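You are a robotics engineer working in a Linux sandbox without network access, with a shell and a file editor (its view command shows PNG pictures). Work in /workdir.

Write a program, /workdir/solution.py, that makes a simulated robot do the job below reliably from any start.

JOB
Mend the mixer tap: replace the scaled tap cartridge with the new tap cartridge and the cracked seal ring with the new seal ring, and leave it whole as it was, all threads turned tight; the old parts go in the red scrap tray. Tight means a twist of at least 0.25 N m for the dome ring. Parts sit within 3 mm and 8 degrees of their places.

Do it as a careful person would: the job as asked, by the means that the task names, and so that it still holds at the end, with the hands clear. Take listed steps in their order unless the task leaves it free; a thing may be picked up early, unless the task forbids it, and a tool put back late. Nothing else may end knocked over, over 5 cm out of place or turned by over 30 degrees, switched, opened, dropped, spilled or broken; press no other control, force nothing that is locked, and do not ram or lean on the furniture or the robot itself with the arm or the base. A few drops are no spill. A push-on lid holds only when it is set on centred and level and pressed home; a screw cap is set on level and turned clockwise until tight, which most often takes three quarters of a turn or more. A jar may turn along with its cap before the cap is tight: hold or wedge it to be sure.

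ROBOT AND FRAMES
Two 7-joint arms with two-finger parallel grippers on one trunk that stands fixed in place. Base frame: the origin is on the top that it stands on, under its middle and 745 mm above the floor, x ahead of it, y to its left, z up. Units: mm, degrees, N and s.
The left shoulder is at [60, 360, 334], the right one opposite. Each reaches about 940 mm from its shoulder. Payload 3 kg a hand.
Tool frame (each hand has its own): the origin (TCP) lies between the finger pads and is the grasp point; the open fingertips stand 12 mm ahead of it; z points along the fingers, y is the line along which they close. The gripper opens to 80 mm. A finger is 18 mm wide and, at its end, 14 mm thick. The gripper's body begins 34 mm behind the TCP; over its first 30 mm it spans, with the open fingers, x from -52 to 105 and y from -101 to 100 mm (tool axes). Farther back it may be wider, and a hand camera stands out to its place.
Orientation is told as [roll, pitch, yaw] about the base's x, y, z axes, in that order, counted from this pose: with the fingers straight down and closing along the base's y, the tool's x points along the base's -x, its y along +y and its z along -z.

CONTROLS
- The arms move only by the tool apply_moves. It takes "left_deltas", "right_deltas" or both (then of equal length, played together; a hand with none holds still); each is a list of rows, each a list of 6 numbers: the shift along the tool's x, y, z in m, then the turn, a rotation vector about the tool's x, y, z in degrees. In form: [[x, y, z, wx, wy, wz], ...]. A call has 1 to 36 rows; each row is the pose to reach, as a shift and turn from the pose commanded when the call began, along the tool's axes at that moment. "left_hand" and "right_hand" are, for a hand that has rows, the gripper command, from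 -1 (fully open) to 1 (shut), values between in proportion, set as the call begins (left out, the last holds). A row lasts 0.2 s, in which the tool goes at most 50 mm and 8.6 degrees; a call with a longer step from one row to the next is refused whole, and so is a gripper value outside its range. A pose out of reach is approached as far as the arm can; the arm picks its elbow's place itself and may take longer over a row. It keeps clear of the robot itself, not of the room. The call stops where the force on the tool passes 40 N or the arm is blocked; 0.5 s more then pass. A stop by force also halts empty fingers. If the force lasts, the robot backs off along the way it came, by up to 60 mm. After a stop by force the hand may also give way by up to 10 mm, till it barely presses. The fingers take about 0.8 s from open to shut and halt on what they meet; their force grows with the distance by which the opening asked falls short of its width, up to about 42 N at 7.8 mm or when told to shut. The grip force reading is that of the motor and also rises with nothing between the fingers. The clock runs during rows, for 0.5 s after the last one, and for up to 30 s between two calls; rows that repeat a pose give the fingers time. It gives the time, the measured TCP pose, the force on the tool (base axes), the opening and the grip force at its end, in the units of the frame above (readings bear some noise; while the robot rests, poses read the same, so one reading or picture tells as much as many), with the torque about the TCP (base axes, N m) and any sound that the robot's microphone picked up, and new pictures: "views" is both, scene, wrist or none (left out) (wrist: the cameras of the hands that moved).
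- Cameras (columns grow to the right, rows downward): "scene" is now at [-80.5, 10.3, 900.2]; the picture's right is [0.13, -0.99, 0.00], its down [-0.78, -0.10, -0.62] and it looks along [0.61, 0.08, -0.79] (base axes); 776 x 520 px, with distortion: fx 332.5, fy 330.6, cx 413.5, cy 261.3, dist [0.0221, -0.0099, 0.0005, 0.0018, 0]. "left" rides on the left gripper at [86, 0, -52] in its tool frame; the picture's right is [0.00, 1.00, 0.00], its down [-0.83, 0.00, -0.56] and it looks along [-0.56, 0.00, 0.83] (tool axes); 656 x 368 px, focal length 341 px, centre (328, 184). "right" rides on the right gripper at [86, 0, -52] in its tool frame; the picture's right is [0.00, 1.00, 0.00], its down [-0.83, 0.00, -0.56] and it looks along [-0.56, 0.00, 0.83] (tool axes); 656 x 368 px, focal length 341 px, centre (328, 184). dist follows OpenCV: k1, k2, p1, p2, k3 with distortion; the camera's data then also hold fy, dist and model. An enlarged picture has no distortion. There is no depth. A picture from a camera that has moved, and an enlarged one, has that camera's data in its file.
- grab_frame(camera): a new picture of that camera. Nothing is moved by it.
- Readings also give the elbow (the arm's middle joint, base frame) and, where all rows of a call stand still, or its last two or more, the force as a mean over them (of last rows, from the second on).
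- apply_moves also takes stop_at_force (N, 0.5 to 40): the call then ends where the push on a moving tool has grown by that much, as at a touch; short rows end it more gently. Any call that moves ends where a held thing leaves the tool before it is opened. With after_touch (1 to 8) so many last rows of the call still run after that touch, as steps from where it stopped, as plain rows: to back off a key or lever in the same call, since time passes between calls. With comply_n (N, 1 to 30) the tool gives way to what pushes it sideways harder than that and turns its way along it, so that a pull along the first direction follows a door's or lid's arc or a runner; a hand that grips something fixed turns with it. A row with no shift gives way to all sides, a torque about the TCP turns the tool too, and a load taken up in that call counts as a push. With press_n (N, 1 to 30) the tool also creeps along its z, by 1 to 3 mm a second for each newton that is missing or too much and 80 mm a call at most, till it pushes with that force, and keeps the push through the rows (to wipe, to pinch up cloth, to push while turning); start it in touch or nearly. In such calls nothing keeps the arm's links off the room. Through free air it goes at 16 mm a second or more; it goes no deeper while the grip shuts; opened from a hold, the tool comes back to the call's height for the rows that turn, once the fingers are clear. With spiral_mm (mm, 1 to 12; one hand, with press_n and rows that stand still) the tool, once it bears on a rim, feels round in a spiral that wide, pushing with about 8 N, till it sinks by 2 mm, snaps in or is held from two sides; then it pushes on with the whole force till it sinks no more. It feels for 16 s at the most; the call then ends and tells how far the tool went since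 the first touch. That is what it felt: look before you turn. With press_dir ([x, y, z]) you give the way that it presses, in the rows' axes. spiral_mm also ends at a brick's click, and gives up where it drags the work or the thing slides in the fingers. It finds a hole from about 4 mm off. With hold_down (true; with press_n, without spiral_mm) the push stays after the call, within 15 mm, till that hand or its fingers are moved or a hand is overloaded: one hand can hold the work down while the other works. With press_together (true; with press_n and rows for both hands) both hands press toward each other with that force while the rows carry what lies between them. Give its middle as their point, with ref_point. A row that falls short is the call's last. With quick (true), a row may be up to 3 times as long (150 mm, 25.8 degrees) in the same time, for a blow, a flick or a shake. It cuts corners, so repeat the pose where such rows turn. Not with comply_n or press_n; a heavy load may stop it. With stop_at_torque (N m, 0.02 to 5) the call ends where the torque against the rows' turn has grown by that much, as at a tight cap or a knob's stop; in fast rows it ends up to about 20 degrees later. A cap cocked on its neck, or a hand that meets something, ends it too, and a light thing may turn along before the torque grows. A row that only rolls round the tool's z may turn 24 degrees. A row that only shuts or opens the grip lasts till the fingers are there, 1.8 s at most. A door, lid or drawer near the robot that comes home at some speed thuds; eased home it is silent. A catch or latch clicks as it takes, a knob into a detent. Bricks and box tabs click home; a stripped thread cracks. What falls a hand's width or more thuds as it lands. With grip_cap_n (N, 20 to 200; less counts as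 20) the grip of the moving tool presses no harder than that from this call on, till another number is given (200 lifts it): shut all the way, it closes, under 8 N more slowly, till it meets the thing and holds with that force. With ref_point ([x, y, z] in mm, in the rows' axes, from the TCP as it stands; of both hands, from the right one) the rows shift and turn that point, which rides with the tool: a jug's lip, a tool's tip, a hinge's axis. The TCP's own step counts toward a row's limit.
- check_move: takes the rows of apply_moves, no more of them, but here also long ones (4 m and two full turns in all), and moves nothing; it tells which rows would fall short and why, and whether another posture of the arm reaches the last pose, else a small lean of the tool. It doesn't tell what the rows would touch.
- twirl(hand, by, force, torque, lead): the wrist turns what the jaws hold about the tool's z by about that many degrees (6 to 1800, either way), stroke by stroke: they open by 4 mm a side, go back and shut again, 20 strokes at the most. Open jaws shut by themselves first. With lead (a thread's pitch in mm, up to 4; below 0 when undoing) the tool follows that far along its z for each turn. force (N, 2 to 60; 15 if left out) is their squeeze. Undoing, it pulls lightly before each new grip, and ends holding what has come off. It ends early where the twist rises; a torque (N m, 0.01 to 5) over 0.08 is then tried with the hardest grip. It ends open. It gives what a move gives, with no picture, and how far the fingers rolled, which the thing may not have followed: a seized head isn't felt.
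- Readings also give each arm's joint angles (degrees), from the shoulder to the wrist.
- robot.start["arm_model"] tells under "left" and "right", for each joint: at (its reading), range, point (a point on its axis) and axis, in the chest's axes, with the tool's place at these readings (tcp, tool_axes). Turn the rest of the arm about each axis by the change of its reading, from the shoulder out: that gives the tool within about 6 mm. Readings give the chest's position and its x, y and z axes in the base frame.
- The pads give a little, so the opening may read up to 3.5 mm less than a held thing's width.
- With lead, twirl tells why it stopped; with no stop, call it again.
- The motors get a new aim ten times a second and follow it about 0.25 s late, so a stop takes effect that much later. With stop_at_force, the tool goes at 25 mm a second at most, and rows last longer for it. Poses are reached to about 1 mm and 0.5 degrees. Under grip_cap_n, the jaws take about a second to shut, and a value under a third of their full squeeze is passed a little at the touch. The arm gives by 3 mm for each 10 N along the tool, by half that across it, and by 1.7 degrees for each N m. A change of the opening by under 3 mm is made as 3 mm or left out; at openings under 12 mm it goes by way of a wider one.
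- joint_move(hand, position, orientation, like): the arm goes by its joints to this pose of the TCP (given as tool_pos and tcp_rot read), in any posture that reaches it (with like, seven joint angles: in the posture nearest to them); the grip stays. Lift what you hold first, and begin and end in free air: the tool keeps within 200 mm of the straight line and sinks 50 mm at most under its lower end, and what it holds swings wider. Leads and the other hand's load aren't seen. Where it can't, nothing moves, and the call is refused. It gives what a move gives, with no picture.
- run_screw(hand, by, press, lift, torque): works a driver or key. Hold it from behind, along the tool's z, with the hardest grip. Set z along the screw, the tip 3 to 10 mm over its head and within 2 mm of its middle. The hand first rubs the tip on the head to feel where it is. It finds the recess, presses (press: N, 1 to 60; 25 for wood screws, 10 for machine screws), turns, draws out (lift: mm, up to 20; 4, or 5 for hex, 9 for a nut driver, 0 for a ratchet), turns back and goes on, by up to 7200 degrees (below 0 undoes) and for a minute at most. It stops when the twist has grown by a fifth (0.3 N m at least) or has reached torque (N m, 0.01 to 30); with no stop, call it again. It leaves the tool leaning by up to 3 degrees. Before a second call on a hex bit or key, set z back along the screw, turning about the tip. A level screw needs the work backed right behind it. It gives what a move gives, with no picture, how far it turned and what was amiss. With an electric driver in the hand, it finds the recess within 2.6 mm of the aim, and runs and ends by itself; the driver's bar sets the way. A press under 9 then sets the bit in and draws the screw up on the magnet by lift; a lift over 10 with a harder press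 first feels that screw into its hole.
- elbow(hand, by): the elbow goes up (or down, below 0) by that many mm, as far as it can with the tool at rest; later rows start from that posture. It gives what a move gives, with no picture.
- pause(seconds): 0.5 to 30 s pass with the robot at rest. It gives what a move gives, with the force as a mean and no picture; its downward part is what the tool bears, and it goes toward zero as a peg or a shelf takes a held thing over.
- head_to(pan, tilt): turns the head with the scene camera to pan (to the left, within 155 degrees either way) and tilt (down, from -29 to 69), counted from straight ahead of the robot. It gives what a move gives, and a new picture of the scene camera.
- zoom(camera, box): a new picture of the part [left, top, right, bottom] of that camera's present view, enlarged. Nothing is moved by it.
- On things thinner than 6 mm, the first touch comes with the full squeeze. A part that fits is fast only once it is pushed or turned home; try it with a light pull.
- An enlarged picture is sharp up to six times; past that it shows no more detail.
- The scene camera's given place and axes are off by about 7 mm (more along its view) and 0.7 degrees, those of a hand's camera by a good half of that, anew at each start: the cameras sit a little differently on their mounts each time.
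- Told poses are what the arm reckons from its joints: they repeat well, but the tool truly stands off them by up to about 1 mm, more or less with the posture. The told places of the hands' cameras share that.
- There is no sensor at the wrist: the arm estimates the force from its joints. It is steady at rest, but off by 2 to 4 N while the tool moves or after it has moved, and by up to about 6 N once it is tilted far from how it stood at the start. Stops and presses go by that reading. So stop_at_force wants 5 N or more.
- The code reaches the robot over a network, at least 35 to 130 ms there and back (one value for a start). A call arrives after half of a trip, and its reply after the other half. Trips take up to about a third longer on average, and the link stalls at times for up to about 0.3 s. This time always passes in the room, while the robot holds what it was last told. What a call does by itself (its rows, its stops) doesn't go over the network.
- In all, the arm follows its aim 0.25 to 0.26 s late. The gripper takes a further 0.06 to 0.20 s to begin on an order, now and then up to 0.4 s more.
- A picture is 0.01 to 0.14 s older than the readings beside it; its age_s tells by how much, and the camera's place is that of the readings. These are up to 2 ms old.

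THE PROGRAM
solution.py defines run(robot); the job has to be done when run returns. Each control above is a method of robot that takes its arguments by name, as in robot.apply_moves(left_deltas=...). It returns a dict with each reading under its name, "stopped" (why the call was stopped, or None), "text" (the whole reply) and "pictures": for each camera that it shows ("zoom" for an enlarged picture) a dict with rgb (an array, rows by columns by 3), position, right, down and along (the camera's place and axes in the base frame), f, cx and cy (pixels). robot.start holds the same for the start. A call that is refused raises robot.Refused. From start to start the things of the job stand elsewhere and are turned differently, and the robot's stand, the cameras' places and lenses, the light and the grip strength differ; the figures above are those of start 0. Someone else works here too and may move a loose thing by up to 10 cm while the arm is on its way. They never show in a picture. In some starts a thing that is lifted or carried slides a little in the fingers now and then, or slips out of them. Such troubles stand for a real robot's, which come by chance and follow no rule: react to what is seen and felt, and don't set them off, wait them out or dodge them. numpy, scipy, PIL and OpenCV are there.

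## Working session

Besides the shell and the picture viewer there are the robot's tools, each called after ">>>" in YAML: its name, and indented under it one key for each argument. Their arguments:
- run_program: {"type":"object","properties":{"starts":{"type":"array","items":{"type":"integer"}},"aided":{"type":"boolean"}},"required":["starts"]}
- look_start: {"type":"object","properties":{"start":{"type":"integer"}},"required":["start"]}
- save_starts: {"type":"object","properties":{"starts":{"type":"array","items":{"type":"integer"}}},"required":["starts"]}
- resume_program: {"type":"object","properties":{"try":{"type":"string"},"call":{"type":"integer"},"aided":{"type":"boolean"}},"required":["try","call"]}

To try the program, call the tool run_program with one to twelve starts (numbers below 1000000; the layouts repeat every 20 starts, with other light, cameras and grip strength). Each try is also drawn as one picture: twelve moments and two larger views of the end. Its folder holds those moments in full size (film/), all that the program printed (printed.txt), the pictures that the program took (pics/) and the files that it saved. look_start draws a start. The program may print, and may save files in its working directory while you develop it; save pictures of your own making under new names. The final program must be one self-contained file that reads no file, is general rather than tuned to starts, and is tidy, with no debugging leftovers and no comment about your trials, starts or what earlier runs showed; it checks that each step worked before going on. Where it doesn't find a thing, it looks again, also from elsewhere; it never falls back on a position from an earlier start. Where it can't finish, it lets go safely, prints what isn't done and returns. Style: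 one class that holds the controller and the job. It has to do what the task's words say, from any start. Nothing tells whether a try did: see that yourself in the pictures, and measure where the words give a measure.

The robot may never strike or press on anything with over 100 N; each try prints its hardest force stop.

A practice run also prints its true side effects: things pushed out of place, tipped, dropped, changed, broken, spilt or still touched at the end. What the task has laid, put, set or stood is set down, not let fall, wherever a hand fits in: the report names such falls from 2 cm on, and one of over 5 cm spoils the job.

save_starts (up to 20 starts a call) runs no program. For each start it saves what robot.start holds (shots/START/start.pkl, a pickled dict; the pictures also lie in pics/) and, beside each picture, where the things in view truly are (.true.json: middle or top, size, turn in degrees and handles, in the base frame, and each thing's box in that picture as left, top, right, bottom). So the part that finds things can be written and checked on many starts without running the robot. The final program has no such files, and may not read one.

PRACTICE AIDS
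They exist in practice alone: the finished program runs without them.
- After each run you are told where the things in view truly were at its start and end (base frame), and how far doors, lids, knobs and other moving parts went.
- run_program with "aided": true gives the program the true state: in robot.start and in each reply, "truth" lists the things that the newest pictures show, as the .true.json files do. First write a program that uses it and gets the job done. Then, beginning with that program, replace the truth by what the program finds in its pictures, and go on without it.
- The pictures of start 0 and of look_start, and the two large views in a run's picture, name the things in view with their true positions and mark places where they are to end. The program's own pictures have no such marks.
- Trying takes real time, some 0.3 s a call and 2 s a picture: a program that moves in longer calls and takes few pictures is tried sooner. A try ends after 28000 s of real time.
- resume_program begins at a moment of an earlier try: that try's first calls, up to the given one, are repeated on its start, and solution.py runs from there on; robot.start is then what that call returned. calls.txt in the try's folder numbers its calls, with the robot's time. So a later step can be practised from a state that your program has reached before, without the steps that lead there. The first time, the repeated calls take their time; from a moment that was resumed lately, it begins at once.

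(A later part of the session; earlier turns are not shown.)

View /workdir/v.png

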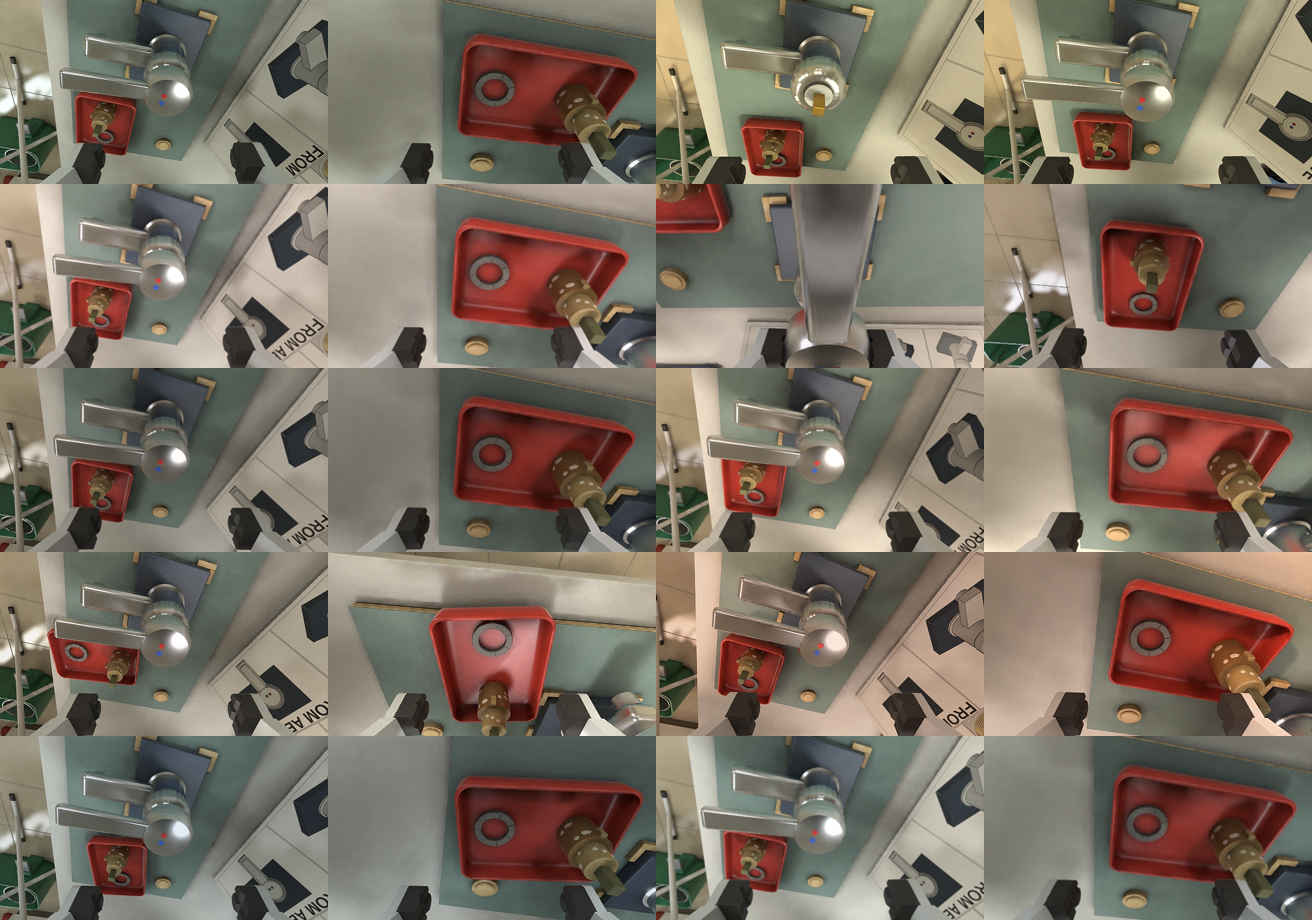

